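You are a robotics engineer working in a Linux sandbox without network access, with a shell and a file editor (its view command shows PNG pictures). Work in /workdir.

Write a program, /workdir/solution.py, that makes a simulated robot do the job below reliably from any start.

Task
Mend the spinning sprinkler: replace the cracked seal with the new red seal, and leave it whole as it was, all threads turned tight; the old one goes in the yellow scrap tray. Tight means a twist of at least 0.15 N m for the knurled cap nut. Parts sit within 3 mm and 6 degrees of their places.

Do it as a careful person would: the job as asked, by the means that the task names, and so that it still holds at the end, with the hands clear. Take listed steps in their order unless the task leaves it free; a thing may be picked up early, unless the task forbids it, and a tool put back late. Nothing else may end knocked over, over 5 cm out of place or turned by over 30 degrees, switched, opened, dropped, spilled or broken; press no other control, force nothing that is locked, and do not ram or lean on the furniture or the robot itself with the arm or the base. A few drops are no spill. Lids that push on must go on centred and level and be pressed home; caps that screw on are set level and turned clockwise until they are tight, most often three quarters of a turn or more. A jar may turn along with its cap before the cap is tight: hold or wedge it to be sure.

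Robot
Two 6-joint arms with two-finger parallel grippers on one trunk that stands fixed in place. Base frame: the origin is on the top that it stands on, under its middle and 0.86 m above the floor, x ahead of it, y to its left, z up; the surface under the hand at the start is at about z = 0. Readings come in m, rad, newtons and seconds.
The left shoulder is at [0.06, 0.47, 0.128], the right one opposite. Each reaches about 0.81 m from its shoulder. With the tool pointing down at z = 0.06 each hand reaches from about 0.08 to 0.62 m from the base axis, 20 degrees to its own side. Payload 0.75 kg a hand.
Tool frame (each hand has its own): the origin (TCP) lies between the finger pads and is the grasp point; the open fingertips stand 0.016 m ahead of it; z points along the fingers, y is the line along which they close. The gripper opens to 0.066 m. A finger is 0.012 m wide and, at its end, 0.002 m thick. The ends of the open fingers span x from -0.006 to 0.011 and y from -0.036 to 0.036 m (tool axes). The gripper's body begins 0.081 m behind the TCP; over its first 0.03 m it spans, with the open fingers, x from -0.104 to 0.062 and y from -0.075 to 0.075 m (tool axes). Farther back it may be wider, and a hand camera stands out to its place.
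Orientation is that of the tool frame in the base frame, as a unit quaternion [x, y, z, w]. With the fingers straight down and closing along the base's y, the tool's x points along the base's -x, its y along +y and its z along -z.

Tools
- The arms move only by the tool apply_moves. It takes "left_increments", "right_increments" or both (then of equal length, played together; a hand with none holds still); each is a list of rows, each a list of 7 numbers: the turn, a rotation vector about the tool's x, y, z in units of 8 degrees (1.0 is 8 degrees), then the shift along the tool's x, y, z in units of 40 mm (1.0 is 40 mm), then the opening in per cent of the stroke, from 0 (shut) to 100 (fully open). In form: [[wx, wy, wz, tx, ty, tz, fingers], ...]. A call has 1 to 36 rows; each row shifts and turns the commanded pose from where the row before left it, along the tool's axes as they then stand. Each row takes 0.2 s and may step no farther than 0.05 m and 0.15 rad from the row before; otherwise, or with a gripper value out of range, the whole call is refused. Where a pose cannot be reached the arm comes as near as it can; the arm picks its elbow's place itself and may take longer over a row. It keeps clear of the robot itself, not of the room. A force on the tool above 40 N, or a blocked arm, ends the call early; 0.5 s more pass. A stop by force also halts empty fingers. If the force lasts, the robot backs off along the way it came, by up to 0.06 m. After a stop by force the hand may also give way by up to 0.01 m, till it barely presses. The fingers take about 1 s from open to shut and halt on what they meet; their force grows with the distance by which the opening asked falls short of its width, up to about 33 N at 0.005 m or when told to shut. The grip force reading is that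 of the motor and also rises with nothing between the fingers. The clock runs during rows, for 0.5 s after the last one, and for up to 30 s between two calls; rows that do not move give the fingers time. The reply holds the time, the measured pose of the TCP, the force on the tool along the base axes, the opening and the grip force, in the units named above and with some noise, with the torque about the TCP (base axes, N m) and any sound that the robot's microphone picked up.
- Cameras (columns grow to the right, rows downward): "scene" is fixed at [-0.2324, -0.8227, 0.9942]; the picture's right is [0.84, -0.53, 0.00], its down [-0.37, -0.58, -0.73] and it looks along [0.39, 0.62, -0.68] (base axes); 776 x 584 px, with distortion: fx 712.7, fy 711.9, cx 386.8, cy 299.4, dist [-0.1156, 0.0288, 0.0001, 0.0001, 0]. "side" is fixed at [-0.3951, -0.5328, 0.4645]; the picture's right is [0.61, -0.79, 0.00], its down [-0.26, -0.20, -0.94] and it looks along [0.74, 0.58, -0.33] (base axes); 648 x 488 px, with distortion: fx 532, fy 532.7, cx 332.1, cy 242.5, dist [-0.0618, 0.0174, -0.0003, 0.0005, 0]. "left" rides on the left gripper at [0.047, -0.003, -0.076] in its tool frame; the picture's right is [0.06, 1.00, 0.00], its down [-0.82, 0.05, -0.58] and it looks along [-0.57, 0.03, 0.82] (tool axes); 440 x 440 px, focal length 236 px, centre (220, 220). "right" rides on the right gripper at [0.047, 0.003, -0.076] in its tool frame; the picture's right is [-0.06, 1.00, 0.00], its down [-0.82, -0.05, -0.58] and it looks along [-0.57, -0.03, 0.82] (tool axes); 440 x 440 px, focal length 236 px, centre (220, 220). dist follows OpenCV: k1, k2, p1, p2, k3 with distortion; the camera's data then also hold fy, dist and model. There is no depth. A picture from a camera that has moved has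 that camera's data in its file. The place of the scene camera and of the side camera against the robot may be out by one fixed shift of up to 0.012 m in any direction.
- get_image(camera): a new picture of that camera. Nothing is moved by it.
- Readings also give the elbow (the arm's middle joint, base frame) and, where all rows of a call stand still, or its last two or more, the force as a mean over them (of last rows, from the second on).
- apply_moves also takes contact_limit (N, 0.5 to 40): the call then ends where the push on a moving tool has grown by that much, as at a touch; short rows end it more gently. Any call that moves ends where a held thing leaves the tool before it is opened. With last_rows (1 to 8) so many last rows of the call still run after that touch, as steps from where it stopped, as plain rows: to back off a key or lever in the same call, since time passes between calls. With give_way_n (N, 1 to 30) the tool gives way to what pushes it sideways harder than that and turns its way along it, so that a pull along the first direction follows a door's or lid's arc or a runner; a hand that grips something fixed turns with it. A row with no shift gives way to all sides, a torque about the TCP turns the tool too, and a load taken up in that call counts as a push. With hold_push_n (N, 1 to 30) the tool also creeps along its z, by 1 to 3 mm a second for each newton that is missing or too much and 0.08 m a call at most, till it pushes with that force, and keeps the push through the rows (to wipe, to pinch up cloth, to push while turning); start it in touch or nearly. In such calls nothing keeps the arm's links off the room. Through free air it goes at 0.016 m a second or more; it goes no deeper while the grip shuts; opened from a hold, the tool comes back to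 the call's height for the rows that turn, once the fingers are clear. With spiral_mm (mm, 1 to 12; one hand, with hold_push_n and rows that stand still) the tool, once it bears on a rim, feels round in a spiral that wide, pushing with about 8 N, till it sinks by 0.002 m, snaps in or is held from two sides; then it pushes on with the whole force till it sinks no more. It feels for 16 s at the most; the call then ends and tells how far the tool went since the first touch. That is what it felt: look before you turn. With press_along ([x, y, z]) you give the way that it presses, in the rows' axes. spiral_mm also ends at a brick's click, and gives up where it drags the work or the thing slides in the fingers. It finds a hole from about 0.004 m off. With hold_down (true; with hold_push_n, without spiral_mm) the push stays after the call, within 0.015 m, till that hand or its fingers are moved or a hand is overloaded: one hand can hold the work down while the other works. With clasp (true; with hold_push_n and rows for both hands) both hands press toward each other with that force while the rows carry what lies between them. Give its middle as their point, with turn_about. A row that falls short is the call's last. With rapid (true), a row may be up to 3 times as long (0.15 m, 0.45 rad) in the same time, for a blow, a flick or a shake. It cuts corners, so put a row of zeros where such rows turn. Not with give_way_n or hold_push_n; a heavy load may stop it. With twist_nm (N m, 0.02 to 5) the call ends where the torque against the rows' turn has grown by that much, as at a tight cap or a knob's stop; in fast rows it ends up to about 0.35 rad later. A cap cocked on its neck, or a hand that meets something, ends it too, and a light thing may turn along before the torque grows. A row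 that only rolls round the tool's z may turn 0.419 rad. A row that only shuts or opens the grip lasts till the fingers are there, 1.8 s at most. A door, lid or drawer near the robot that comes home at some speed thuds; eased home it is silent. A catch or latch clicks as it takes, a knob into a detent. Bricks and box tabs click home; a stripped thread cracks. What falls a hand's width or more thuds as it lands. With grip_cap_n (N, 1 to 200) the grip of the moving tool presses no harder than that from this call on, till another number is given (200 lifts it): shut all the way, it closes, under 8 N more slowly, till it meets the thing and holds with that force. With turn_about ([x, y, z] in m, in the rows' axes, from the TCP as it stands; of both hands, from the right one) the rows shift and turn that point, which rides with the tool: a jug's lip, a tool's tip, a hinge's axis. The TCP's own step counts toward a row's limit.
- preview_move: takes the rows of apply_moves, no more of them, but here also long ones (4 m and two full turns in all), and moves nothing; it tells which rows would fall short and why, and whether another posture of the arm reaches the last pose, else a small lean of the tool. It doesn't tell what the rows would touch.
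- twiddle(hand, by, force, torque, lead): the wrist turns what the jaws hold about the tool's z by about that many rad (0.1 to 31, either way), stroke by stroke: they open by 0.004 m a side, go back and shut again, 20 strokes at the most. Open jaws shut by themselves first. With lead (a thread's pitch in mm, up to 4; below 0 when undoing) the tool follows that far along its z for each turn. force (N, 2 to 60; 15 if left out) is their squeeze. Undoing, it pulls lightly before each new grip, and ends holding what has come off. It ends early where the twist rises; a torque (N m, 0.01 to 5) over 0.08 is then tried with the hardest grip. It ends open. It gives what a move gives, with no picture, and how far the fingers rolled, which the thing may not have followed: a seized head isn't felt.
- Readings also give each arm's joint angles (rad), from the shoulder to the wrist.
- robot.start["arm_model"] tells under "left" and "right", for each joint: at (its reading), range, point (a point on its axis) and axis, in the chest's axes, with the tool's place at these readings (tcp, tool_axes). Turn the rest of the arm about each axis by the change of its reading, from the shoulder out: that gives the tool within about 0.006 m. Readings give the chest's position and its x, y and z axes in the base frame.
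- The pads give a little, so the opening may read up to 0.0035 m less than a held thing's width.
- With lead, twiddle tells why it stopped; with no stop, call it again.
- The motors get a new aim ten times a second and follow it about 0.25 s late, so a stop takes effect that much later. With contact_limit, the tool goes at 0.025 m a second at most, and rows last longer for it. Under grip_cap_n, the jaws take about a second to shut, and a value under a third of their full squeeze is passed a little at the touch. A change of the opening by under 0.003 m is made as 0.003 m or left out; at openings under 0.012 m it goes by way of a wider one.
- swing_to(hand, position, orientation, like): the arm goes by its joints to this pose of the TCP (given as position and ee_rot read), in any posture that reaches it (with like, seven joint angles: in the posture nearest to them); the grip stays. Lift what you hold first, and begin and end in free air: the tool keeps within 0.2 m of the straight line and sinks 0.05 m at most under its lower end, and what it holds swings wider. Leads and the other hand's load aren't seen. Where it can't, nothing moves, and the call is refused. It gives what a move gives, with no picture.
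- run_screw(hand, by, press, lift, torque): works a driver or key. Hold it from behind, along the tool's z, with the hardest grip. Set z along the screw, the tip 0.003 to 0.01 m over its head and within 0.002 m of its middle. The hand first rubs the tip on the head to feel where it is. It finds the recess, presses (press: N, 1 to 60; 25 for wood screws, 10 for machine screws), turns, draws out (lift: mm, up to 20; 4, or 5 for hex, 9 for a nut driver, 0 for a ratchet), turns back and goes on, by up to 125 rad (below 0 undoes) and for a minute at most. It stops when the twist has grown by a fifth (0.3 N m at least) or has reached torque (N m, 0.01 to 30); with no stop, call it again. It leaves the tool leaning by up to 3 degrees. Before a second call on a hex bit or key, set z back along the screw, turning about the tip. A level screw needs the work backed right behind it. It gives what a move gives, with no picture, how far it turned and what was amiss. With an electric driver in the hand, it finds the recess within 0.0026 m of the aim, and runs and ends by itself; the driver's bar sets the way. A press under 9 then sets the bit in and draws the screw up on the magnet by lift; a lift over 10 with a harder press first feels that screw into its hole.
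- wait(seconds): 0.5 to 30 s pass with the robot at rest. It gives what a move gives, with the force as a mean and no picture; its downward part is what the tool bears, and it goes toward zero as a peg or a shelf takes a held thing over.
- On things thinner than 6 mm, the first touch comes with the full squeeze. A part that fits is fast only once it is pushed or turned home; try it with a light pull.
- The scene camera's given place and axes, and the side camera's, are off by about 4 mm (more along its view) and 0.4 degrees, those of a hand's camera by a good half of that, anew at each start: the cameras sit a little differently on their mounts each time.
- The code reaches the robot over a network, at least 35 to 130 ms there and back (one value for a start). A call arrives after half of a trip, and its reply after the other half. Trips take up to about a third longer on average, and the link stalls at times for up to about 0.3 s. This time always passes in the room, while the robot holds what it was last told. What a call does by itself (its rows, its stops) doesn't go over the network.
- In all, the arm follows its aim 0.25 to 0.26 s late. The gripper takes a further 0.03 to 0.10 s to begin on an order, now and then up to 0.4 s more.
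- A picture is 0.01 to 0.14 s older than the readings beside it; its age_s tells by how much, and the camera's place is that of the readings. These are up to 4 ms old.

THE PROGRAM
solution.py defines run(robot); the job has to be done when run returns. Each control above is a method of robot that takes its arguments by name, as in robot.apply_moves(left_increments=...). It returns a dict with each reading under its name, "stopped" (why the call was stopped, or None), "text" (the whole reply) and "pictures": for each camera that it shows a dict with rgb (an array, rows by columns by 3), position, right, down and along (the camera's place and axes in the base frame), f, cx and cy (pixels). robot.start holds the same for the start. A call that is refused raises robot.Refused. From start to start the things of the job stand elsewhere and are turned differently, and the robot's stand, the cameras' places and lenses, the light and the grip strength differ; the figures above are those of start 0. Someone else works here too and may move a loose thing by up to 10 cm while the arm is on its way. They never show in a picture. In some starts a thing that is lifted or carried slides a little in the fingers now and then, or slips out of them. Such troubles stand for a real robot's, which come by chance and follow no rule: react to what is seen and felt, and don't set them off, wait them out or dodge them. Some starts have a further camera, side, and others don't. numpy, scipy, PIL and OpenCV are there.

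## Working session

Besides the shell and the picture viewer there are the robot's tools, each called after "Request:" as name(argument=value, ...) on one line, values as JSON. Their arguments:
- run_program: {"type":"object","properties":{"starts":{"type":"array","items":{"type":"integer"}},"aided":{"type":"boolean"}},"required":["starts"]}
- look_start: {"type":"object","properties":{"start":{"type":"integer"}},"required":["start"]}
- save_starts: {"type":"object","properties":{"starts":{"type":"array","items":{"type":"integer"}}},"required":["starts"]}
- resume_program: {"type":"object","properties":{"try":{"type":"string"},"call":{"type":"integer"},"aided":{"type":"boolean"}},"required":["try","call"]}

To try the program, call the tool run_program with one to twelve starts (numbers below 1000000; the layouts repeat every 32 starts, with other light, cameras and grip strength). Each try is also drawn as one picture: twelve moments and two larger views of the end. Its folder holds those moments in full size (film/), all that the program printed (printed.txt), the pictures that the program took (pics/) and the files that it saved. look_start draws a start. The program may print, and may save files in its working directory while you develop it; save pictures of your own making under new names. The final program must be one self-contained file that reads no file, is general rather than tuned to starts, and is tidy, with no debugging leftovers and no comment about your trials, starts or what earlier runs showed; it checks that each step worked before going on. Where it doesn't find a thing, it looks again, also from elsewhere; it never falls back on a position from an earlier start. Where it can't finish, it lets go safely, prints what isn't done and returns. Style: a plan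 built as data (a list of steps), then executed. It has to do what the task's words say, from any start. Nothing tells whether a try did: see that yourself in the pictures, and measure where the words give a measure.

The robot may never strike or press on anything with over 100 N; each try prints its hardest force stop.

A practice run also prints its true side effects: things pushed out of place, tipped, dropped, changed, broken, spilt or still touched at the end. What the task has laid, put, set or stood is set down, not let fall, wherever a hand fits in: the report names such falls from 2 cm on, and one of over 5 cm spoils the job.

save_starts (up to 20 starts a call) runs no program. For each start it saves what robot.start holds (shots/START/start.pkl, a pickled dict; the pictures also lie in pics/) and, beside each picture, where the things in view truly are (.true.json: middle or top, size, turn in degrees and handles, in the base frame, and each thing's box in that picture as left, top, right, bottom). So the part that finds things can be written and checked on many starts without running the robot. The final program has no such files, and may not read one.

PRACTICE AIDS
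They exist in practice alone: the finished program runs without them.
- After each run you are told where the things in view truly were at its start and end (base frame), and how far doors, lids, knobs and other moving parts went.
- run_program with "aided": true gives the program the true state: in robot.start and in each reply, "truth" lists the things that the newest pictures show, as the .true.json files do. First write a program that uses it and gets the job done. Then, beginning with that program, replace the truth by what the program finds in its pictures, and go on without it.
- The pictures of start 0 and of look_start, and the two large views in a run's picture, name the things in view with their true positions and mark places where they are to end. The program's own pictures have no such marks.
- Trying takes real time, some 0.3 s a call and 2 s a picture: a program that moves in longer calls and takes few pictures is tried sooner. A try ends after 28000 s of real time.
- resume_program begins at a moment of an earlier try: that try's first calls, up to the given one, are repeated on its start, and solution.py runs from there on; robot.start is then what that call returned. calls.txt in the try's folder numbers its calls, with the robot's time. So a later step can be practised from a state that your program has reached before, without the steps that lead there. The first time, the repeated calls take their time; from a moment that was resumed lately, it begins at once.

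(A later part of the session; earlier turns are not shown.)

```bash
cd /workdir && cat src/a_base.py src/d_arm.py
```

```text
"""Mend the spinning sprinkler: swap its cracked seal for the red one.

The arms' readings are too rough for the spindle's fit, so every part is
measured with a hand camera, by fitting its outline, just before it is touched
and again while it is held.  PLAN, at the end, lists the steps.
Lengths are in metres and angles in radians unless they are marked otherwise.
"""
from collections import defaultdict, namedtuple
from contextlib import suppress
from copy import copy

import cv2
import numpy as np
from scipy.ndimage import distance_transform_edt
from scipy.spatial.transform import Rotation

MM = 0.001
DEG = np.pi / 180
UP = np.array([0.0, 0.0, 1.0])


# ------------------------------------------------------------------ geometry

def turn(vector):
    return Rotation.from_rotvec(vector).as_matrix()


def turn_vector(matrix):
    return Rotation.from_matrix(matrix).as_rotvec()


def axes_matrix(*axes):
    u, _, v = np.linalg.svd(np.column_stack(axes))
    return u @ v


def length(v):
    return np.linalg.norm(v, axis=-1)


def unit(v):
    return v / np.maximum(length(v), 1e-12)[..., None]


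def wrap(angle, period=2 * np.pi):
    return (angle + period / 2) % period - period / 2


def bearing(v):
    return np.arctan2(v[1], v[0])


def level(angle):
    """The level unit vectors with these bearings."""
    return np.stack([np.cos(angle), np.sin(angle), np.zeros_like(angle)], -1)


def at_height(point, z):
    return np.array([point[0], point[1], z])


def apart(a, b):
    """Distance as seen from above."""
    return length(np.asarray(a)[..., :2] - np.asarray(b)[..., :2])


def angle_between(a, b):
    return np.arctan2(length(np.cross(a, b)), a @ b)


def swing(a, b):
    """The shortest rotation that takes direction a to direction b."""
    return turn(unit(np.cross(a, b)) * angle_between(a, b))


class Pose:
    """A frame with its origin p and its axes as the columns of R."""

    def __init__(self, p, R=None):
        self.p = np.array(p, float)
        self.R = np.eye(3) if R is None else R

    def __matmul__(self, other):
        return Pose(self.apply(other.p), self.R @ other.R)

    def apply(self, points):
        return points @ self.R.T + self.p

    def inverse(self):
        return Pose(-self.p @ self.R, self.R.T)

    def nudged(self, step):
        """Shifted by step[:3] and turned by step[3:], in its own axes."""
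        return self @ Pose(step[:3], turn(step[3:]))

    def shifted(self, offset):
        return Pose(self.p + offset, self.R)

    def step_to(self, other):
        return np.r_[(other.p - self.p) @ self.R, turn_vector(self.R.T @ other.R)]

    @property
    def axis(self):
        return self.R[:, 2]

    @property
    def tilt(self):
        return angle_between(self.axis, UP)


# ---------------------------------------------------------------------- arms

class Setback(Exception):
    """A step did not work out this time."""


class Chain:
    """Kinematics of one arm's six joints."""

    JOINTS = [0, 1, 3, 4, 5, 6]

    def __init__(self, model, chest):
        self.tool = Pose(np.add(model["tcp"], chest), axes_matrix(*model["tool_axes"]))
        self.points = np.array(model["point"])[self.JOINTS] + chest
        axes = unit(np.array(model["axis"])[self.JOINTS])
        self.signs = np.sign([axes[0] @ UP, 1, 1, 1, 1, axes[5] @ self.tool.axis])
        self.axes = axes * self.signs[:, None]
        self.zero = self.angles(model["at"])

    def angles(self, readings):
        """Readings as angles, with waist and roll counted the same way on both arms."""
        return np.array(readings)[self.JOINTS] * self.signs

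    def forward(self, joints):
        """The tool's pose and the Jacobian."""
        link, axes, points = Pose(np.zeros(3)), [], []
        turns = turn(self.axes * (joints - self.zero)[:, None])
        for axis, point, rotation in zip(self.axes, self.points, turns):
            axes.append(link.R @ axis)
            points.append(link.apply(point))
            link = link @ Pose(point - rotation @ point, rotation)
        tool = link @ self.tool
        return tool, np.hstack([np.cross(axes, tool.p - np.array(points)), axes]).T

    def solve(self, goal, joints):
        joints = np.array(joints, float)
        for _ in range(40):
            tool, jacobian = self.forward(joints)
            miss = np.r_[goal.p - tool.p, turn_vector(goal.R @ tool.R.T)]
            if np.abs(miss).max() < 1e-5:
                break
            step = np.linalg.solve(jacobian.T @ jacobian + 1e-5 * np.eye(6), jacobian.T @ miss)
            joints += step * min(1, 0.4 / np.abs(step).max())
            joints[2] = max(joints[2], 0.3)
        return joints


class Arm:
    """One arm with its gripper and camera.

    Poses are the readings corrected for the sag that the camera has measured.
    Each joint sticks until its command leads it by some slack, so moves are
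    planned in joint space with that lead added.
    """

    NOT_WORTH_REVERSING = np.array([0.5, 5.0, 2.0, 1.0, 1.0, 5.0]) * 1e-3
    WRIST = 0.2           # from the wrist to the tool
    LENGTH = 0.606        # from the shoulder to the wrist, with the elbow straight
    STRETCH = 0.593       # the most of it that is used
    EASY_STRETCH = 0.572  # the most for fine work
    BEND, ROLL = 2.15, 2.8
    STROKE = 0.066

    def __init__(self, robot, hand):
        self.robot, self.hand, self.reply = robot, hand, robot.start
        self.chain = Chain(robot.start["arm_model"][hand], robot.start["chest position"])
        self.shoulder = self.chain.points[1]
        self.side = side = np.sign(self.shoulder[1])
        self.mount = Pose((0.047, -0.0028 * side, -0.0755), axes_matrix(
            (0.0599 * side, 0.9982, 0), (-0.8165, 0.049 * side, -0.5752),
            (-0.5742, 0.0345 * side, 0.818)))
        self.mount_error = np.zeros(3)
        self.album = []
        self.sag = np.eye(3)
        self.floor = 0.0
        self.lead = np.zeros(6)
        self.opening = self.STROKE

    def read(self, name):
        return np.array(self.reply[f"{self.hand}_{name}"], float)

    def azimuth(self, point):
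        return bearing(point - self.shoulder)

    def sag_at(self, point):
        waist = turn(UP * self.azimuth(point))
        return waist @ self.sag @ waist.T

    def corrected(self, pose):
        return Pose(pose.p, self.sag_at(pose.p) @ pose.R)

    @property
    def tool(self):
        turned = Rotation.from_quat(self.read("ee_rot")).as_matrix()
        return self.corrected(Pose(self.read("position"), turned))

    @property
    def heading(self):
        return bearing(self.tool.R[:, 1]) - np.pi / 2

    @property
    def width(self):
        return float(self.read("width"))

    @property
    def joints(self):
        """The joint angles, sharpened with the finer reading of the tool's place."""
        joints = self.chain.angles(self.read("joint angles"))
        tool, jacobian = self.chain.forward(joints)
        shift = jacobian[:3]
        return joints + shift.T @ np.linalg.solve(shift @ shift.T + 1e-3 * np.eye(3),
                                                  self.read("position") - tool.p)

    # Seeing

    def look(self):
        picture = self.robot.get_image(camera=self.hand)["pictures"][self.hand]
        if self.width > self.STROKE - MM and len(self.album) < 6:
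            self.album.append(picture["rgb"])
            self.find_mount(picture)
        return self.view(picture)

    def view(self, picture):
        camera = Pose(picture["position"],
                      axes_matrix(picture["right"], picture["down"], picture["along"]))
        tool = self.corrected(camera @ self.mount.inverse())
        view = View(picture, tool @ self.mount.shifted(self.mount_error), tool)
        for side in (1, -1):
            Finger(side, self.width).cover(view.hidden, view, tool)
        return view

    def find_mount(self, picture):
        """Measure how the camera sits from where the open fingers appear."""
        tool = Pose(np.zeros(3))
        view = View({**picture, "rgb": np.mean(self.album, 0)}, self.mount, tool)
        fingers = [Finger(side, self.width) for side in (1, -1)]
        self.mount_error = -match(view, fingers, tool, leeway(2.5)).pose.p

    def straighten(self, view, upright):
        """Learn the sag from an upright thing's apparent pose; returns its true place."""
        fix, pivot = swing(upright.axis, UP), view.tool.p
        waist = turn(UP * self.azimuth(pivot))
        self.sag = waist.T @ fix @ waist @ self.sag
        change = Pose(pivot - fix @ pivot, fix)
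        view.pose, view.tool = change @ view.pose, change @ view.tool
        return change.apply(upright.p)

    # Reaching

    def as_read(self, pose):
        """What the readings are when the tool truly has this pose."""
        return Pose(pose.p, self.sag_at(pose.p).T @ pose.R)

    def to_wrist(self, pose):
        return pose.p - self.WRIST * self.as_read(pose).axis - self.shoulder

    def is_strained(self, pose):
        """Whether the elbow would be too straight, or the wrist too bent."""
        wrist = self.to_wrist(pose)
        if length(wrist) > self.STRETCH:
            return True
        slope = np.arcsin(unit(wrist)[2]) - np.arccos(length(wrist) / self.LENGTH)
        forearm = level(bearing(wrist)) * np.cos(slope) + UP * np.sin(slope)
        return angle_between(forearm, self.as_read(pose).axis) > self.BEND

    def reaches(self, pose):
        wrist = self.to_wrist(pose)
        roll = wrap(bearing(pose.R[:, 1]) - np.pi / 2 - bearing(wrist))
        return length(wrist) > 0.2 and abs(roll) < 165 * DEG and not self.is_strained(pose)

    def within_reach(self, pose):
        """The pose, leaned outward and at last drawn in as far as the arm needs."""
        outward = level(self.azimuth(pose.p))
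        while self.is_strained(pose) and pose.axis @ outward < 0.42:
            pose = Pose(pose.p, turn(np.cross(outward, UP) * 0.2 * DEG) @ pose.R)
        while length(self.to_wrist(pose)) > self.STRETCH:
            pose = pose.shifted(-outward * MM)
        return pose

    def solve(self, goal):
        """Joint angles for a pose, with the wrist's roll inside its range."""
        goal = self.as_read(self.within_reach(goal))
        joints = self.joints
        joints[5] += turn_vector(self.tool.R.T @ goal.R)[2]
        joints = self.chain.solve(goal, joints)
        joints[5] = np.clip(wrap(joints[5]), -3, 3)
        return joints

    # Moving

    def softness(self, joints):
        """Each joint's slack and droop; the shoulder's grow with its load."""
        tool = self.chain.forward(joints)[0]
        lever = apart(tool.p - self.WRIST * tool.axis, self.shoulder)
        return np.array([[2.3, 4 + 33 * lever, 6.3, 1.7, 3.5, 2.5], [0, 48 * lever, 6.5, 0, 0, 0]]) * 1e-3

    def play(self, steps, **options):
        rows = [[*map(float, np.r_[step[3:] / (8 * DEG), step[:3] / 0.04]),
                 100 * self.opening / self.STROKE] for step in steps]
        for first in range(0, len(rows), 36):
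            self.reply = self.robot.apply_moves(
                **{f"{self.hand}_increments": rows[first:first + 36]}, **options)
            if self.reply["stopped"]:
                self.lead = self.softness(self.joints).min(0)
                break
        return self.reply["stopped"]

    def follow(self, path, touching=False):
        """Play a joint path.  In touch, lead beyond the slack is a push and is remembered."""
        lead, last = self.lead, path[0]
        commands = [last + lead - self.softness(last)[1]]
        for joints in path[1:]:
            slack, droop = self.softness(joints)
            moving = np.abs(joints - last) > 3e-4
            wanted = np.where(moving, np.sign(joints - last) * slack, np.clip(lead, -slack, slack))
            if len(commands) == 1 and (wanted * lead < -2e-5).any():
                commands += [commands[0] + (wanted - lead) * part for part in (0.5, 1)]
            lead, last = wanted, np.where(moving, joints, last)
            commands.append(joints + lead - droop)
        poses = [self.chain.forward(command)[0] for command in commands]
        if self.play([a.step_to(b) for a, b in zip(poses, poses[1:] + poses[-1:])]):
            raise Setback(f"the {self.hand} arm was stopped: {self.reply['stopped']}")
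        short = np.abs(path[-1] - path[0])[:3].max() < 0.08
        self.lead = lead + (path[-1] - self.joints) * (short or touching)
        if not touching:
            self.lead = np.clip(self.lead, -slack, slack)

    def move(self, goal, pace=0.025, touching=False):
        """Go to a pose along a straight line."""
        start, end = self.joints, self.solve(goal)
        a, b = self.chain.forward(start)[0], self.chain.forward(end)[0]
        swivel = abs((end - start)[5] - (end - start)[0])
        count = int(max(length(b.p - a.p) / pace, (swivel + angle_between(a.axis, b.axis)) / 0.12)) + 1
        path = [start]
        for part in np.arange(1, count + 1) / count:
            joints = start + part * (end - start)
            between = Pose(a.p + part * (b.p - a.p), self.chain.forward(joints)[0].R)
            path.append(self.chain.solve(between, joints))
        self.follow(path, touching)

    def nudge(self, goal, touching=False):
        """A short, exact move that spares joints which would have to reverse for little."""
        start = self.joints
        change = self.solve(goal) - start
        cost = self.chain.forward(start)[1] / np.array([0.2, 0.2, 1.5, 5, 5, 20])[:, None]
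        free, step = np.ones(6, bool), change
        for _ in range(3):
            free &= (step * self.lead >= 0) | (np.abs(step) > self.NOT_WORTH_REVERSING)
            step = np.linalg.lstsq(cost * free, cost @ change, rcond=1e-6)[0]
        count = int(np.abs(step).max() / 0.015) + 1
        self.follow([start + step * i / count for i in range(count + 1)], touching)

    def settle(self, goal, within=0.5 * MM, height=1.5 * MM):
        """Nudge until the readings agree with a pose."""
        goal = self.within_reach(goal)
        for _ in range(6):
            tool = self.tool
            if (apart(tool.p, goal.p) < within and abs(tool.p[2] - goal.p[2]) < height
                    and angle_between(tool.axis, goal.axis) < 0.6 * DEG):
                break
            self.nudge(goal)

    def creep(self, goal, step, lag=3.5 * MM, push=26):
        """Go straight up or down to a pose; gives up (False) at that lag or push (N)."""
        start = self.tool.p[2]
        way, count = np.sign(goal.p[2] - start), int(abs(goal.p[2] - start) / step) + 1
        for height in np.linspace(start, goal.p[2], count + 1)[1:]:
            self.nudge(Pose(at_height(goal.p, height), goal.R), touching=True)
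            dbg('   creep', (self.tool.p - at_height(goal.p, height)) / MM, round(self.tool.p[2] / MM, 1), self.read('wrist_force'), self.read('moment'))
            if way * (height - self.tool.p[2]) > lag or -way * self.read("wrist_force")[2] > push:
                return False
        return True

    def ease(self):
        """Stop pushing."""
        self.follow([self.joints] * 2)

    def travel(self, goal, clear):
        """Go to a pose by rising to a clear height, crossing and sinking."""
        tool = self.tool
        if apart(tool.p, goal.p) > 0.02:
            for stop in (tool, goal):
                if stop.p[2] < clear - 5 * MM:
                    self.move(Pose(at_height(stop.p, clear), stop.R))
        self.move(goal)

    def roll(self, to, advance=0.0, pace=0.35, **options):
        """Turn the wrist alone to an angle; returns the angle turned and any stop."""
        start = self.joints[5]
        count = int(abs(to - start) / pace) + 1
        stop = self.play([np.array([0, 0, advance, 0, 0, to - start]) / count] * count, **options)
        return self.joints[5] - start, stop

    def grip(self, opening):
        if opening != self.opening or abs(self.width - opening) > 2 * MM:
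            self.opening = opening
            self.play([np.zeros(6)] * 2)


def pointing_down(point, heading, lean=0.0):
    """A tool pose whose camera faces the heading, with the fingers leaning that way."""
    return Pose(point, turn(UP * heading) @ turn((0, np.pi - lean, 0)))
```

```bash
cd /workdir && sed -n 255,385p src/e_job.py
```

```text
                self.decoys[thing] += [before] * (attempt > 0)
                self.search(thing)
            elif apart(place_of(pose), before) < 0.04:
                return pose
        raise Setback(f"the {thing.name} cannot be made out")

    def survey(self):
        """Find the things, and the places where something bulky stands."""
        views = []
        for self.arm in self.arms:
            self.arm.grip(Arm.STROKE)
            self.go_to_lookout(0)
        for arm in self.arms:
            self.use(arm)
            pictures = [arm.look().picture]
            for index in range(1, len(LOOKOUTS)):
                self.go_to_lookout(index)
                view = arm.look()
                pictures.append(view.picture)
                if self.find_sprinkler(view, 0.4, 3.5) is not None:
                    break
            views += [arm.view(picture) for picture in pictures]
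        if self.places[SPRINKLER] is MIDDLE:
            raise Setback("the sprinkler is nowhere to be seen")
        taken = np.uint8(~np.any([bare_table(view, MAP) for view in views], 0))
        taken = cv2.morphologyEx(taken, cv2.MORPH_OPEN, np.ones((12, 12), np.uint8))
        self.clearance = 0.01 * (distance_transform_edt(1 - taken) - distance_transform_edt(taken))
        for thing in (TRAY, NEW_SEAL):
            if not any(self.find(view, thing, 0.4) for view in views):
                self.search(thing)
        self.locate(TRAY)

    def is_on_spindle(self, view, part, expected, doubt):
        """Whether a part is seen on the spindle within doubt (mm) of a rise; notes its rise."""
        base = self.places[SPRINKLER]
        view = view.behind({NUT: [SEATED_HUB], ROTOR: [THREAD]}.get(part, [THREAD, SHAFT]), Pose(base))
        found = match(view, part.shape, Pose(base + UP * (part.seat + expected)),
                      leeway((0.3 + doubt / 30, 0.3 + doubt / 30, doubt), 0.7))
        dbg('on spindle', part.name, (found.pose.p - base - UP * part.seat) / MM, np.array(found[1:]))
        if found.support < 0.45 or found.seen < 0.25:
            return False
        self.rise = found.pose.p[2] - base[2] - part.seat
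        return True

    def trace(self, part):
        """Find out whether a part that left the fingers is on the spindle."""
        if part in self.stack:
            self.stack.remove(part)
        self.places[part] = self.arm.tool.p
        self.arm.grip(WIDE)
        view = self.look_at(self.places[SPRINKLER])
        self.sight(view, 0.1, [FOOT])
        span = SPINDLE_TOP - part.seat
        if self.is_on_spindle(view, part, span / 2, span / MM / 2):
            self.note_on_spindle(part)

    def note_on_spindle(self, part):
        self.places.pop(part, None)
        if part not in self.stack:
            self.stack.append(part)

    # Handling parts

    def plan_grasp(self, part, lean, rolled=False):
        """Choose where, in the tool frame, the part is to meet the table."""
        tool = pointing_down(np.zeros(3), 0, lean)
        ahead, height = (0.010, AXLE) if rolled else (0.015, part.hold - 0.015)
        pads = tool.apply(np.array([0.5 * MM if part is NUT else 2 * MM, 0, ahead]))
        self.grasp, self.lean = tool.inverse() @ Pose(pads - UP * height), lean

    def carrying(self, point, heading):
        """The tool's pose when the part in its grasp stands upright on a point."""
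        turned = pointing_down(point, heading).R
        turned = swing(turned @ self.grasp.axis, UP) @ turned
        return Pose(point - turned @ self.grasp.p, turned)

    @property
    def underside(self):
        """Where the middle of the held part's underside is."""
        return self.arm.tool.apply(self.grasp.p)

    def is_holding(self):
        return self.arm.opening == 0 and 0.023 < self.arm.width < 0.033

    def close_on(self, part):
        self.arm.grip(0)
        dbg('grip', part.name, self.arm.width, self.arm.read('grip_force'))
        self.held = part
        if not self.is_holding():
            raise Setback(f"the fingers missed the {part.name}")

    def check_grasp(self, certainty=0.0):
        """Measure how the held part sits; returns the view with that part masked out."""
        part = self.held
        if not self.is_holding():
            raise Setback(f"the {part.name} has slipped out")
        view = self.arm.look()
        expected = view.tool @ self.grasp
        snug = leeway(1.2, 1.0 if part is ROTOR else 0)
        found = best_of(method(view, part.shape, expected, snug) for method in (fit, match))
        slid = match(view, part.shape, expected, leeway((4, 0.7, 4), (2, 8)))
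        dbg('free', (view.tool.inverse() @ slid.pose).p / MM, (view.tool.inverse() @ slid.pose).axis[:2] / DEG, np.array(slid[1:]))
        if slid.support > max(found.support + 0.15, 0.6):
            found = slid
        dbg('held', part.name, (view.tool.inverse() @ found.pose).p / MM, (view.tool.inverse() @ found.pose).axis[:2] / DEG, np.array(found[1:]))
        if found.support < certainty:
            raise Setback(f"the {part.name} sits askew in the fingers")
        if found.support > 0.45:
            self.grasp = view.tool.inverse() @ found.pose
        return view.behind(part.shape, view.tool @ self.grasp)

    def let_go(self, height):
        """Open and rise straight to a height above the table."""
        arm = self.arm
        arm.ease()
        arm.grip(max(AJAR, arm.opening))
        self.held = None
        arm.move(Pose(at_height(arm.tool.p, max(arm.floor + height, arm.tool.p[2])), arm.tool.R), 0.015)

    def look_closer(self, part, before, within):
        """Measure a part's pose again on the way down to it."""
        view = self.arm.look()
        if not is_standing(before):
            found = match(view, part.shape, before, leeway(5, 3))
            if found.support > 0.65:
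                return found.pose
        pose = self.find(view, part, 0.04)
        if pose is None:
            self.decoys[part].append(place_of(before))
        if pose is None or apart(place_of(pose), place_of(before)) > within:
            raise Setback(f"the {part.name} is no longer where it was")
```

```bash
cd /workdir && cat src/b_vision.py src/c_parts.py
```

```text
# -------------------------------------------------------------------- vision

# A tint weighs a pixel's shares of red, green and blue, and its brightness.
GREEN = (-1, 1, 0, 0)
RED = (0.6, -0.9, 0.3, 0)
YELLOW = (0.25, 0.75, -1, 0)
GOLD = (0.5, 0, -0.5, 0.02)
COPPER = (1, -0.5, -0.5, 0.005)
DARK = (0, 0, 0, -0.03)
PLAIN = (0, 0, 0, 0)

Fit = namedtuple("Fit", "pose support seen")


def sample(image, pixels, outside=0):
    """Image values at an (n, m, 2) array of pixel positions."""
    return cv2.remap(image, pixels.astype(np.float32), None, cv2.INTER_LINEAR,
                     borderValue=outside)


def paint(mask, corners, margin=2):
    polygon = [np.rint(corners).astype(np.int32)]
    cv2.fillPoly(mask, polygon, 1)
    cv2.polylines(mask, polygon, True, 1, 2 * margin)


class View:
    """A picture, the poses of its camera and tool, and a mask of what is in the way."""

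    def __init__(self, picture, pose, tool):
        self.picture, self.pose, self.tool = picture, pose, tool
        self.focal = picture["f"]
        self.centre = np.array([picture["cx"], picture["cy"]]) - 0.5
        rgb = cv2.GaussianBlur(np.asarray(picture["rgb"], np.float32), (0, 0), 0.7)
        self.root = np.sqrt(rgb)
        self.shares = np.dstack([rgb / (rgb.sum(2, keepdims=True) + 20), self.root.mean(2)])
        self.hidden = np.ones(rgb.shape[:2], np.uint8)
        self.hidden[3:-3, 3:-3] = 0

    def project(self, points):
        local = (points - self.pose.p) @ self.pose.R
        return local[..., :2] / np.maximum(local[..., 2:], 0.005) * self.focal + self.centre

    def behind(self, pieces, pose):
        """The same view with what these pieces cover masked out."""
        view = copy(self)
        view.hidden = self.hidden.copy()
        for piece in pieces:
            piece.cover(view.hidden, view, pose)
        return view

    def tinted(self, tint):
        return self.shares @ np.float32(tint)

    def hue(self, piece, pose):
        """By how much red outweighs green, and green blue, inside a piece's outline."""
        inside = 0.7 * piece.points + 0.3 * piece.points.mean(0)
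        shares = sample(self.shares, self.project(pose.apply(inside))[None])[0]
        return -np.diff(np.median(shares[:, :3], 0))

    def edge_strength(self, pixels, normals, tints, width=1.0):
        """How sharply each tint ends along each normal, at (n, m, 2) pixels."""
        inner, outer = pixels - width * normals[:, None], pixels + width * normals[:, None]
        change = sample(self.shares, inner) - sample(self.shares, outer)
        contrast = length(sample(self.root, inner) - sample(self.root, outer))
        return np.maximum(contrast / 3 + (change * tints[:, None]).sum(2) / 0.06, 0)


class Solid:
    """A convex piece of a thing, given by points on its surface."""

    def __init__(self, tint, points, weight=1.0, opaque=True):
        self.tint, self.points, self.weight, self.opaque = tint, points, weight, opaque

    def corners(self, view, pose):
        pixels = view.project(pose.apply(self.points))
        order = cv2.convexHull(pixels.astype(np.float32), returnPoints=False).ravel()
        order = np.r_[order, order[0]]
        return self.points[order], pixels[order]

    def outline(self, view, pose):
        """Points round the outline, and the direction in which it runs there."""
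        points, pixels = self.corners(view, pose)
        way = np.r_[0, np.cumsum(length(np.diff(pixels, axis=0)))]
        stops = np.linspace(0, way[-1], int(np.clip(way[-1] / 3, 20, 80)), endpoint=False)
        before, here, after = (
            np.column_stack([np.interp((stops + shift) % way[-1], way, c) for c in points.T])
            for shift in (-1.5, 0, 1.5))
        return here, unit(after - before)

    def cover(self, mask, view, pose):
        if self.opaque:
            paint(mask, self.corners(view, pose)[1])


class Hoop:
    """A ring of thin tube round a thing's axis (mm)."""

    def __init__(self, tint, height, radius, tube, weight=1.0):
        self.tint, self.tube, self.weight = tint, tube * MM, weight
        spokes = level(np.linspace(0, 2 * np.pi, 60, endpoint=False))
        self.points = (spokes * radius + UP * height) * MM
        self.along = np.cross(UP, spokes)

    def outline(self, view, pose):
        sight = self.points - pose.inverse().apply(view.pose.p)
        side = unit(np.cross(self.along, sight)) * self.tube
        return (np.vstack([self.points + side, self.points - side]),
                np.vstack([self.along, -self.along]))

    def cover(self, mask, view, pose):
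        one, other = np.split(view.project(pose.apply(self.outline(view, pose)[0])), 2)
        paint(mask, np.vstack([one, one[:1], other, other[:1]]))


class Finger:
    """One finger as its hand's camera sees it, in the tool frame."""

    tint, weight = DARK, 1.0
    CORNERS = np.array([[13.76, 16.95, -14.18], [7.38, 1.13, 19.1],
                        [-1.86, 0.17, 16.57], [-20.86, 5.27, -38.05]]) * MM

    def __init__(self, side, opening):
        self.side = side
        self.points = (self.CORNERS + (0, opening / 2, 0)) * (1, side, 1)

    def outline(self, view, pose):
        stops = np.r_[np.linspace(0.25, 0.92, 16), 1.3, 1.5, 1.7, np.linspace(2.06, 2.99, 20)]
        along = np.diff(self.points, axis=0)[stops.astype(int)]
        return self.points[stops.astype(int)] + along * (stops % 1)[:, None], -self.side * unit(along)

    def cover(self, mask, view, pose):
        pixels = view.project(pose.apply(self.points))
        far, low = view.centre[0] + self.side * mask.shape[1], mask.shape[0]
        paint(mask, np.vstack([pixels, (pixels[3, 0], low), (far, low), (far, pixels[0, 1])]))


def lathe(tint, *profile, **options):
    """A round Solid from (height, radius) pairs in mm."""
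    spokes = level(np.linspace(0, 2 * np.pi, 72, endpoint=False))
    return Solid(tint, np.vstack([spokes * r + UP * z for z, r in profile]) * MM, **options)


def box(tint, side, height, rounding):
    """A square Solid with rounded corners (mm)."""
    spokes = level((np.arange(24) + 0.5) * 15 * DEG)
    rim = np.sign(spokes) * (side / 2 - rounding) + spokes * rounding
    return Solid(tint, np.vstack([rim, rim + UP * height]) * MM)


def raised(piece, height):
    piece = copy(piece)
    piece.points = piece.points + UP * height
    return piece


class Edges:
    """The visible outline of a shape, whose pieces are listed nearest first."""

    def __init__(self, view, shape, pose):
        mask = view.hidden.copy()
        rows, total = [], 0
        for index, piece in enumerate(shape):
            points, along = piece.outline(view, pose)
            free = sample(mask, view.project(pose.apply(points))[None], 1)[0] == 0
            extras = np.tile([*piece.tint, piece.weight, index], (len(points), 1))
            rows.append(np.hstack([points, along, extras])[free])
            total += len(points)
            piece.cover(mask, view, pose)
        rows = np.vstack(rows)
        self.view, self.seen = view, len(rows) / total
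        self.points, self.tints = rows[:, :3], rows[:, 6:10]
        self.weights, self.piece = rows[:, 10], rows[:, 11]
        self.pixels = view.project(pose.apply(self.points))
        ahead = view.project(pose.apply(self.points + rows[:, 3:6] * 1e-4))
        self.normals = unit(ahead - self.pixels)[:, ::-1] * (1, -1)
        self.motion = np.stack([view.project(pose.nudged(step).apply(self.points)) - self.pixels
                                for step in np.eye(6) * 1e-5], 1) / 1e-5

    def votes(self, steps, width):
        """How well the picture agrees with the outline after each small step."""
        pixels = self.pixels[:, None] + steps @ self.motion
        strength = self.view.edge_strength(pixels, self.normals, self.tints, width)
        return (strength / (strength + 1.5)).mean(0)

    def offsets(self, reach):
        """How far out each point's edge is seen (pixels), and how clearly (0 to 1)."""
        way = np.arange(-reach - 0.5, reach + 0.6, 0.5)
        pixels = self.pixels[:, None] + way[:, None] * self.normals[:, None]
        strength = self.view.edge_strength(pixels, self.normals, self.tints)
        before, here, after = strength[:, :-2], strength[:, 1:-1], strength[:, 2:]
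        clear = here ** 2 / (here ** 2 + 1) * (here >= before) * (here >= after)
        best = (clear * np.exp(-0.5 * (way[1:-1] / reach) ** 2)).argmax(1)
        a, b, c, clear = (x[np.arange(len(best)), best] for x in (before, here, after, clear))
        fine = np.clip(0.25 * (a - c) / np.minimum(a - 2 * b + c, -1e-6), -0.25, 0.25)
        return way[best + 1] + fine, clear


def leeway(shift, tilt=0.0, along=(0, 0, 0), spin=0.0):
    """Covariance of a pose from its likely errors in mm and degrees."""
    sizes = np.r_[np.ones(3) * shift * MM, np.ones(2) * tilt * DEG, spin * DEG]
    along = np.r_[along, 0, 0, 0] * MM
    return np.diag(np.maximum(sizes, 1e-6) ** 2) + np.outer(along, along)


def seek(view, shape, pose, cov):
    """The pose within the leeway whose outline the picture supports best."""
    random = np.random.default_rng(0)
    steps = np.zeros((1, 6))
    edges = Edges(view, shape, pose)
    if len(edges.points) < 8:
        return pose
    for count, scale, width in ((2000, 1.0, 2.5), (800, 0.25, 1.5), (400, 0.08, 1.0)):
        noise = random.standard_normal((count, 6)) @ np.linalg.cholesky(cov).T
        steps = np.vstack([steps, steps[np.arange(count) % len(steps)] + scale * noise])
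        unlikely = (steps @ np.linalg.inv(cov) * steps).sum(1)
        steps = steps[np.argsort(0.003 * unlikely - edges.votes(steps, width))[:12]]
    return pose.nudged(steps[0])


def fit(view, shape, expected, cov, start=None):
    """Lay a shape's outline on the picture's edges, within the leeway cov."""
    pose, prior = start or expected, np.linalg.inv(cov)
    for reach in (5, 3, 2, 2):
        edges = Edges(view, shape, pose)
        if len(edges.points) < 8:
            return Fit(expected, 0.0, 0.0)
        offsets, clear = edges.offsets(reach)
        slope = (edges.motion * edges.normals[:, None]).sum(2)
        step, pull = np.zeros(6), prior @ pose.step_to(expected)
        for scale in np.array([0.8, 0.5, 0.3, 0.25, 0.25]) * reach:
            weights = edges.weights * clear / (1 + ((offsets - slope @ step) / scale) ** 2) ** 2
            step = np.linalg.solve(prior + slope.T @ (slope * weights[:, None]),
                                   pull + slope.T @ (weights * offsets))
        pose = pose.nudged(step)
    agrees = (np.abs(offsets - slope @ step) < 0.9) & (clear > 0.25)
    return Fit(pose, agrees.mean(), edges.seen)


def match(view, shape, expected, cov):
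    return fit(view, shape, expected, cov, seek(view, shape, expected, cov))


def best_of(fits):
    return max(fits, key=lambda found: found.support, default=None)


def floor_grid(centre, span, cell):
    """Points on a level square round a centre."""
    way = np.arange(-span, span + cell / 2, cell)
    x, y = np.meshgrid(way, way, indexing="ij")
    return centre + np.dstack([x, y, 0 * x])


# A patch is how a thing looks from far above: a disc or ring (mm) of some tint.
Patch = namedtuple("Patch", "tint faint full height inner outer")


def spot(view, patch, centre, span, count=3):
    """The likeliest places of a patch round a centre, as (score, place) pairs."""
    height, inner, outer = np.array(patch[3:]) * MM
    cell = np.clip((outer - inner) / 8, 1.5 * MM, 4 * MM)
    fringe = np.clip((outer - inner) / 2, 5 * MM, 15 * MM)
    grid = floor_grid(centre + UP * height, span + outer, cell)
    pixels = view.project(grid)
    free = 1 - sample(view.hidden, pixels, 1).astype(np.float32)
    tinted = sample(view.tinted(patch.tint), pixels)
    if inner:
        tinted = cv2.morphologyEx(tinted, cv2.MORPH_TOPHAT, np.ones((7, 7), np.uint8))
    tinted = np.clip((tinted - patch.faint) / (patch.full - patch.faint), 0, 1) * free
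    radius = length(floor_grid(np.zeros(3), np.ceil((outer + fringe) / cell) * cell, cell))
    body = (radius >= inner) & (radius <= outer)
    around = (radius >= inner - fringe) & (radius <= outer + fringe) & ~body

    def mean_over(area):
        kernel = np.float32(area / area.sum())
        seen = cv2.filter2D(free, -1, kernel, borderType=cv2.BORDER_CONSTANT)
        return cv2.filter2D(tinted, -1, kernel, borderType=cv2.BORDER_CONSTANT) / (0.3 + 0.7 * seen)

    score = (mean_over(body) - mean_over(around)) * (apart(grid, centre) <= span)
    found = []
    for _ in range(count):
        best = np.unravel_index(score.argmax(), score.shape)
        if score[best] > 0.12:
            found.append((score[best], grid[best] - UP * height))
        score[apart(grid, grid[best]) < outer] = 0
    return found


def bare_table(view, grid):
    """Which points of a grid the view shows free of anything big and pale."""
    pixels = view.project(grid)
    pale = np.uint8(view.root.min(2) > np.sqrt(135))
    pale = cv2.morphologyEx(pale | view.hidden, cv2.MORPH_CLOSE, np.ones((9, 9), np.uint8))
    _, regions, sizes, _ = cv2.connectedComponentsWithStats(1 - pale)
    bare = np.uint8((sizes[regions, cv2.CC_STAT_AREA] > 12000) & (regions > 0))
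    return (sample(bare, pixels) > 0) & (apart(grid, view.pose.p) < 0.6)


# --------------------------------------------------------- the things' shapes

class Thing:
    """Something to be found.  A part's frame is at the middle of its underside.

    room: the radius that it takes up on the table.
    seat: the height of its underside when it is on the sprinkler.
    hold: how far above its underside the tool grips it.
    hues: the least and the most that its hue may be.
    """

    def __init__(self, name, patch, room, shape, seat=0.0, hold=0.0, hues=(-1, 1)):
        self.name, self.patch, self.room, self.shape = name, patch, room, shape
        self.seat, self.hold, self.hues = seat, hold, hues

    def has_its_hue(self, view, pose):
        hue = view.hue(self.shape[0], pose)
        return (np.clip(hue, *self.hues) == hue).all()


SEAL_PROFILE = (0, 13.8), (0.3, 14.1), (13.7, 14.1), (14, 13.8)
RED_WALL = lathe(RED, *SEAL_PROFILE)
BLACK_WALL = lathe(DARK, *SEAL_PROFILE)
CAP = lathe(YELLOW, (0, 13.35), (15.3, 13.35), (19.7, 12), (21.8, 10.75), (23.6, 8.8),
            (24.9, 6.2), (25.8, 3.2))
NUT_BORE = lathe(DARK, (0.5, 5.0))
HUB = lathe(YELLOW, (0.25, 12.2), (0.9, 12.85), (50.1, 12.85), (50.75, 12.2))
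AROUND_HUB = lathe(PLAIN, (0, 19), (55, 19))
HUB_BORE = lathe(DARK, (50.75, 5.95))
RING = Hoop(COPPER, 18.4, 65.2, 2.78)
FOOT = lathe(GREEN, (0, 71.7), (8.8, 71.7))
COLLAR = lathe(GOLD, (70, 11.2))
SHAFT = lathe(PLAIN, (83.5, 5.75), (134.9, 5.75), weight=0.5)
BARE_SHAFT = lathe(PLAIN, (70, 5.75), (134.9, 5.75), weight=0.5)
THREAD = lathe(YELLOW, (137, 4.8), (143.65, 4.8), (145.5, 3.97))
TRAY_WALL = box(YELLOW, 108, 28, 7)

NEW_SEAL = Thing("red seal", Patch(RED, 0.06, 0.10, 12, 0, 15), 0.06,
                 [RED_WALL], seat=0.070, hold=0.021, hues=[(0.09, -1), (1, 0.14)])
OLD_SEAL = Thing("cracked seal", Patch(DARK, -0.33, -0.26, 10, 0, 15), 0.02,
                 [BLACK_WALL], seat=0.070, hold=0.019, hues=[(-1, -1), (0.09, 0.13)])
ROTOR = Thing("rotor", Patch(COPPER, 0.02, 0.05, 18, 62, 68), 0.12,
              [HUB_BORE, HUB, RING], seat=0.084, hold=0.039)
NUT = Thing("cap nut", Patch(YELLOW, 0.09, 0.14, 12, 0, 14), 0.02,
            [CAP], seat=0.136, hold=0.022, hues=[(-0.02, 0.07), (0.14, 1)])
TRAY = Thing("scrap tray", Patch(YELLOW, 0.10, 0.17, 20, 0, 60), 0.08, [TRAY_WALL])
SPRINKLER = Thing("sprinkler", Patch(GREEN, 0.05, 0.10, 5, 0, 72), 0.12, [FOOT])
SMALL = (NUT, NEW_SEAL, OLD_SEAL)

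SEATED_RING = raised(RING, ROTOR.seat)
SEATED_HUB = raised(HUB, ROTOR.seat)
SEATED_OLD = raised(BLACK_WALL, OLD_SEAL.seat)
SEATED_NEW = raised(RED_WALL, NEW_SEAL.seat)

# What shows of the sprinkler, by the topmost part that is on it.
ASSEMBLY = {
    None: [THREAD, BARE_SHAFT, COLLAR, FOOT],
    OLD_SEAL: [THREAD, SHAFT, SEATED_OLD, FOOT],
    NEW_SEAL: [THREAD, SHAFT, SEATED_NEW, FOOT],
    ROTOR: [THREAD, SEATED_HUB, SEATED_RING, FOOT],
    NUT: [SEATED_RING, FOOT],
}

SPINDLE_TOP = 0.146
PITCH = 1.5 * MM / (2 * np.pi)
THREAD_LENGTH = 9 * MM

# The nut and the seals can roll.  They then lie with their axis this high, and
# are gripped this far from their underside.
AXLE, WAIST = 13.7 * MM, 7.3 * MM


def lying(part, place, way, tilt):
    """The pose of a part whose axis has tipped that far that way (degrees)."""
    axes = turn(UP * way * DEG) @ turn((0, tilt * DEG, 0))
    return Pose(place + UP * AXLE - axes[:, 2] * part.shape[0].points[:, 2].max() / 2, axes)


def is_lying(pose):
    return pose.tilt > 70 * DEG


def is_standing(pose):
    return pose.tilt < 4 * DEG


def place_of(pose):
    """Where a part would stand if it were righted about the point at which it is gripped."""
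    if is_lying(pose):
        return pose.apply(UP * WAIST) - UP * AXLE
    return pose.p + 0.024 * (pose.axis - UP)


def posture(view, thing, place):
    """The fit of a thing that stands at a place, or else has fallen over there."""
    ray = 7 * unit(place - view.pose.p)
    if thing is TRAY:
        poses = [Pose(place, turn(UP * angle * DEG)) for angle in (0, 30, 60)]
        return best_of(match(view, thing.shape, pose, leeway((14, 14, 2), 1, ray @ pose.R, 10))
                       for pose in poses)
    standing = match(view, thing.shape, Pose(place), leeway(3, 1, ray))
    if standing.support > (0.6 if thing is ROTOR else 0.85):
        return standing
    if thing is ROTOR:
        fits = [match(view, thing.shape, Pose(place), leeway(5, 10, ray))]
    else:
        fits = [match(view, thing.shape, pose, leeway(3, (12, 0.5), ray @ pose.R))
                for pose in (lying(thing, place, way, 90) for way in range(0, 360, 30))]
    if thing is NUT:
        upturned = best_of(match(view, [NUT_BORE, CAP], pose, leeway(3, 13, ray @ pose.R))
                           for pose in (lying(thing, place, way, 148) for way in range(0, 360, 45)))
        if upturned.support > max(best_of([standing, *fits]).support - 0.06, 0.6):
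            return upturned
    fallen = best_of(fits)
    return fallen if fallen.support > max(standing.support + 0.04, 0.54) else standing


def hooked_rotor(view, base):
    """The fit of a rotor that hangs by its ring from the sprinkler's stem."""
    poses = [Pose(base + 0.028 * way + UP * 0.075 * tilt, turn(np.cross(UP, way) * tilt))
             for way in level(np.arange(12) * 30 * DEG) for tilt in (0.45, 0.8)]
    fits = [match(view, ROTOR.shape, pose, leeway(8, 8)) for pose in poses]
    return best_of(match(view, ROTOR.shape, rough.pose, leeway(4, 4))
                   for rough in sorted(fits, key=lambda found: found.support)[-4:])


def spot_cracks(view, centre, span):
    """Where the five pale cracks of the old seal show, if they do."""
    def spokes(image, phase, radius):
        steps = np.rint(radius * level((phase + np.arange(5) * 72) * DEG)[:, :2]).astype(int)
        return [np.roll(image, -step, (0, 1)) for step in steps]
    grid = floor_grid(centre, span + 0.015, MM)
    pixels = view.project(grid + UP * 0.015)
    lines = cv2.morphologyEx(sample(view.shares[..., 3], pixels), cv2.MORPH_TOPHAT, np.ones((5, 5)))
    wide = cv2.dilate(lines, np.ones((3, 3))) * (sample(view.hidden, pixels, 1) == 0)
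    score = np.max([np.min(spokes(wide, phase, 8.5) + spokes(wide, phase, 12), 0)
                    - 1.5 * np.mean(spokes(lines, phase + 36, 10.5), 0) for phase in range(0, 72, 6)], 0)
    score = cv2.GaussianBlur(score - lines, (0, 0), 0.8)
    dbg('  cracks', score.max(), grid.reshape(-1, 3)[score.argmax()] / MM)
    return grid.reshape(-1, 3)[score.argmax()] if score.max() > 0.65 else None


def rotor_bearing(view, pose):
    """Which way one of the rotor's three copper arms points."""
    angles = np.arange(720) * DEG / 2
    radius, height = np.linspace((22, 10.9), (58, 16.5), 16).T[..., None, None]
    middle, across = radius * level(angles) + height * UP, level(angles + np.pi / 2)
    pose, image = Pose(pose.p, swing(UP, pose.axis)), view.tinted(COPPER)
    lines = [view.project(pose.apply((middle + k * across) * MM)) for k in (-5, -2.2, 2.2, 5)]
    a, b, c, d = (sample(image, line) for line in lines)
    free = sum(sample(view.hidden, line, 1) for line in lines) == 0
    score = (np.clip(np.minimum(b - a, c - d), 0, 0.15) * free).reshape(-1, 240).sum(0)
    return angles[sum(np.roll(score, k) * (7 - abs(k)) for k in range(-6, 7)).argmax()]
```

```bash
cd /workdir && cat dev/off.py dev/ed.py dev/d.sh build.sh; ls runs | tail -20; df -h . | tail -1
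```

```text
import sys;sys.path.insert(0,'/workdir/dev')
from u import *
exec(''.join(open(f).read() for f in sorted(glob.glob('/workdir/src/*.py'))))
np.set_printoptions(suppress=True,linewidth=170,precision=2)
def dbg(*a): pass
_c=open('/workdir/dev/cal.py').read();exec(_c[_c.index('def overlay'):_c.index('def run3')]);exec(_c[_c.index('def sdist'):])
def start(s): return pickle.load(open(f'/workdir/shots/{s%32}/start.pkl','rb'))
def arms(s): R=type('R',(),dict(start=start(s)));return {h:Arm(R,h) for h in ('left','right')}
def rundir(r): return r if '/' in r else glob.glob('/workdir/runs/%03d_start%s'%(int(r.split(':')[0]),r.split(':')[1]))[0]
def pics(r,only=None):
    d=rundir(r);A=arms(int(d.split('start')[1]));L=load(d);out={}
    for x in shots(L):
        if only is not None and x['i'] not in only or x['cam'] not in A: continue
        a=A[x['cam']];a.reply=x['r'];e=L[x['i']-1][2];a.__dict__.update(e['state']);v=a.view(x['pic']);v.rgb=x['pic']['rgb'];v.arm=copy(a);v.truth=x['truth'];v.pic=x['pic']
        v.fits=[(n,v.pose@Pose(*p[0]),v.pose@Pose(*p[1]),c,su,se) for n,p,c,su,se in e.get('fits',[])];out[x['i']]=v
    return out
def sub(f,a,b):
    f=[x for x in __import__('glob').glob('/workdir/src/'+f+'*.py')][0]
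    s=open(f).read();assert s.count(a)==1,(f,s.count(a),a);open(f,'w').write(s.replace(a,b))
def between(f,a,z,b):
    f=[x for x in __import__('glob').glob('/workdir/src/'+f+'*.py')][0]
    s=open(f).read();i=s.index(a);j=s.index(z,i+1) if z else len(s);open(f,'w').write(s[:i]+b+s[j:])
#!/bin/sh
# d.sh RUN START fromPattern count
d=$(printf "runs/%03d_start%s" $1 $2)
grep -v "stops so far\|creep\|free\|stroke\|lined\|parking\|candidate\|  rub\|cracks" $d/dbg.txt | awk "/$3/{f=1} f" | sed 's/; the commanded pose.*//' | cut -c1-160 | head -$4
#!/bin/sh
# build.sh [final]
cd /workdir
if [ "$1" = final ]; then cat src/*.py | grep -v -E '^\s*dbg\(|# dbg$' > solution.py; else cat src/*.py dev/rec.py > solution.py; fi
python3 -c "import ast;ast.parse(open('solution.py').read())" && wc -l solution.py
021_start4
021_start5
021_start7
022_start11
022_start12
022_start13
022_start16
022_start18
022_start9
023_start12
023_start13
023_start18
024_start12
024_start18
025_start10
025_start14
025_start19
025_start22
025_start23
025_start24
/dev/vda        252G  6.9G   75G   9% /
```

```bash
cd /workdir && grep -n "nut rests" runs/025_start23/dbg.txt; n=$(grep -n "nut rests" runs/025_start23/dbg.txt | head -1 | cut -d: -f1); sed -n "$((n-22)),$((n+12))p" runs/025_start23/dbg.txt | cut -c1-170; echo; for d in runs/025_start10 runs/025_start19 runs/025_start22 runs/025_start24; do n=$(grep -n "nut rests" $d/dbg.txt | head -1 | cut -d: -f1); sed -n "$((n-6)),$((n))p" $d/dbg.txt | cut -c1-170; done; sed -n 385,400p src/e_job.py
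```

```text
396:[438] nut rests 150.45904051566873
601:[684] nut rests 146.52352480867245
[416]    creep [-1.8  -0.29  0.82] 32.3 [0.6 1.5 5.7] [-0.13  0.32  0.03]
[423] grip cap nut 0.0262 33.1
[425] TRUE capnut 309 -378 30 -178 0 |
[425] free [-0.14  0.21 23.45] [-1.71  0.65] [0.88 0.76]
[425] held cap nut [ 0.11  0.33 22.47] [0. 0.] [0.82 0.75]
[429] TRUE capnut 177 -25 180 170 1 |
[429] free [-0.77  0.11 24.15] [1.26 0.25] [0.88 0.77]
[429] held cap nut [-0.25  0.15 23.78] [0. 0.] [0.82 0.76]
[429] sight right [176.2  -46.67   1.37] [0.   0.03] [0.74 0.73]
[430]   lined [-0.25  0.52 -1.95]
[431] TRUE capnut 178 -40 163 170 1 |
[431] free [-0.59  0.17 24.81] [-3.09  0.36] [0.75 0.79]
[431] held cap nut [-0.47  0.2  23.74] [0. 0.] [0.79 0.76]
[431] sight right [176.69 -46.59   0.99] [0.03 0.04] [0.72 0.61]
[432]   lined [-0.3  -1.44 -0.33]
[433] TRUE capnut 178 -42 152 170 0 |
[433] free [-0.48  0.22 24.13] [0.07 0.36] [0.68 0.76]
[433] held cap nut [-0.44  0.26 24.11] [0. 0.] [0.67 0.77]
[433] sight right [176.86 -46.48   1.24] [0.03 0.02] [0.76 0.59]
[436]   lined [-0.32 -0.09  0.56]
[437]    creep [0.08 1.71 2.02] 176.1 [ 4.1 11.5  0.9] [-0.35  0.11  0.01]
[438]    creep [0.38 2.41 3.54] 175.8 [ 3.4 12.2  3.2] [-0.35  0.12 -0.02]
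[438] nut rests 150.45904051566873
[439] TRUE capnut 179 -38 149 170 0 |
[444] TEXT ['heard: thud']
[446] TRUE capnut 385 183 -8 -177 148 |
[446] sight right [177.14 -45.68   1.04] [-0.12  0.22] [0.8  0.85]
[446] on spindle cap nut [ 0. -0.  9.] [0.   0.66]
[450] grip cap nut 0.0 25.1
[450] >> screw the cap nut tight: the fingers missed the cap nut
[450] ===== screw the cap nut tight 639.0
[458] sight right [176.54 -45.49   2.78] [ 0. -0.] [0.72 1.  ]
[458] on spindle cap nut [0. 0. 5.] [0. 0.]
[461]   candidate [ 239.05 -161.25] [0.2 1. ] [0.03 0.16] 0
[461]   candidate [121.8 -96.5] [0.33 1.  ] [0.15 0.21] 0

[415] held cap nut [ 0.29  0.07 24.13] [ 0. -0.] [0.87 0.76]
[415] sight right [150.22 -82.07   0.7 ] [ 0.02 -0.  ] [0.69 0.62]
[421]   lined [-0.09  0.22 -0.53]
[422]    creep [-0.69 -0.28  1.32] 173.7 [2.5 4.6 7.1] [-0.29  0.11  0.  ]
[423]    creep [-0.79 -0.48  2.85] 173.3 [-1.6  2.1 12.6] [-0.42  0.02 -0.04]
[424]    creep [-1.19 -1.08  3.57] 172.1 [-1.7 -0.4 14.1] [-0.52  0.14 -0.03]
[424] nut rests 147.27355540815495
[804]   lined [0.13 0.19 0.53]
[805]    creep [0.53 0.09 0.42] 168.7 [ 9.9 16.8  3.9] [-0.28  0.16 -0.03]
[806]    creep [-1.57 -0.31 -0.97] 165.5 [3.9 9.1 3.6] [-0.07 -0.3   0.04]
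[807]    creep [-1.77 -0.41  0.85] 165.5 [ 6.7 16.3  6.7] [-0.45  0.17 -0.01]
[808]    creep [-1.67 -0.41  2.77] 165.6 [ -8.3 -12.7   3. ] [-0.06 -0.16  0.04]
[809]    creep [-1.57 -0.31  4.58] 165.6 [-11.7 -16.8   1.1] [ 0.04 -0.21  0.07]
[809] nut rests 146.0243914875614
[425] sight right [167.74 -39.34   0.47] [ 0.   -0.01] [0.71 0.6 ]
[431]   lined [ 0.01  0.16 -1.31]
[432]    creep [-0.09 -0.24  0.81] 172.4 [ 4.2 16.2  2.8] [-0.34  0.1   0.  ]
[433]    creep [-0.79 -0.74  0.52] 170.3 [ 3.5 16.3  2.9] [-0.33  0.11 -0.04]
[434]    creep [-0.89 -0.84  2.44] 170.4 [ 3.8 13.8  4.9] [-0.35  0.37 -0.02]
[435]    creep [-0.89 -0.84  4.25] 170.4 [-0.6  2.7 14.7] [-0.45  0.05 -0.06]
[435] nut rests 145.6915938307489
[426]   lined [-0.43 -0.57  0.57]
[427]    creep [-0.53  0.43  0.52] 173.0 [  3.5 -12.8   1.4] [0.22 0.08 0.04]
[428]    creep [0.17 0.93 0.64] 171.3 [-2.   6.9  3.1] [-0.26 -0.16 -0.01]
[429]    creep [0.17 0.93 2.46] 171.3 [-1.1  5.9  6.2] [ 0.3   0.19 -0.01]
[430]    creep [0.17 1.63 3.18] 170.2 [-0.2  3.9  9.8] [-0.05  0.15 -0.01]
[431]    creep [0.17 1.73 5.  ] 170.2 [ 1.4 -3.3 17.8] [ 0.4   0.11 -0.02]
[431] nut rests 146.46446367266026
            raise Setback(f"the {part.name} is no longer where it was")
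        return pose

    def lift(self, part, pose):
        """Grip a part on the table and raise it; tells whether it can go on in this grasp."""
        def gripping(gap):
            return self.carrying(place_of(pose) + UP * gap, heading)
        arm = self.arm
        arm.grip(WIDE)
        heading, lean, release = self.stance_for(part, pose)
        self.plan_grasp(part, lean, is_lying(pose))
        for gap in (0.07, 0.03):
            self.travel(gripping(gap))
            before, pose = pose, self.look_closer(part, pose, gap / 3)
            if not (is_standing(pose) and is_standing(before)):
                heading, lean, release = self.stance_for(part, pose)
```

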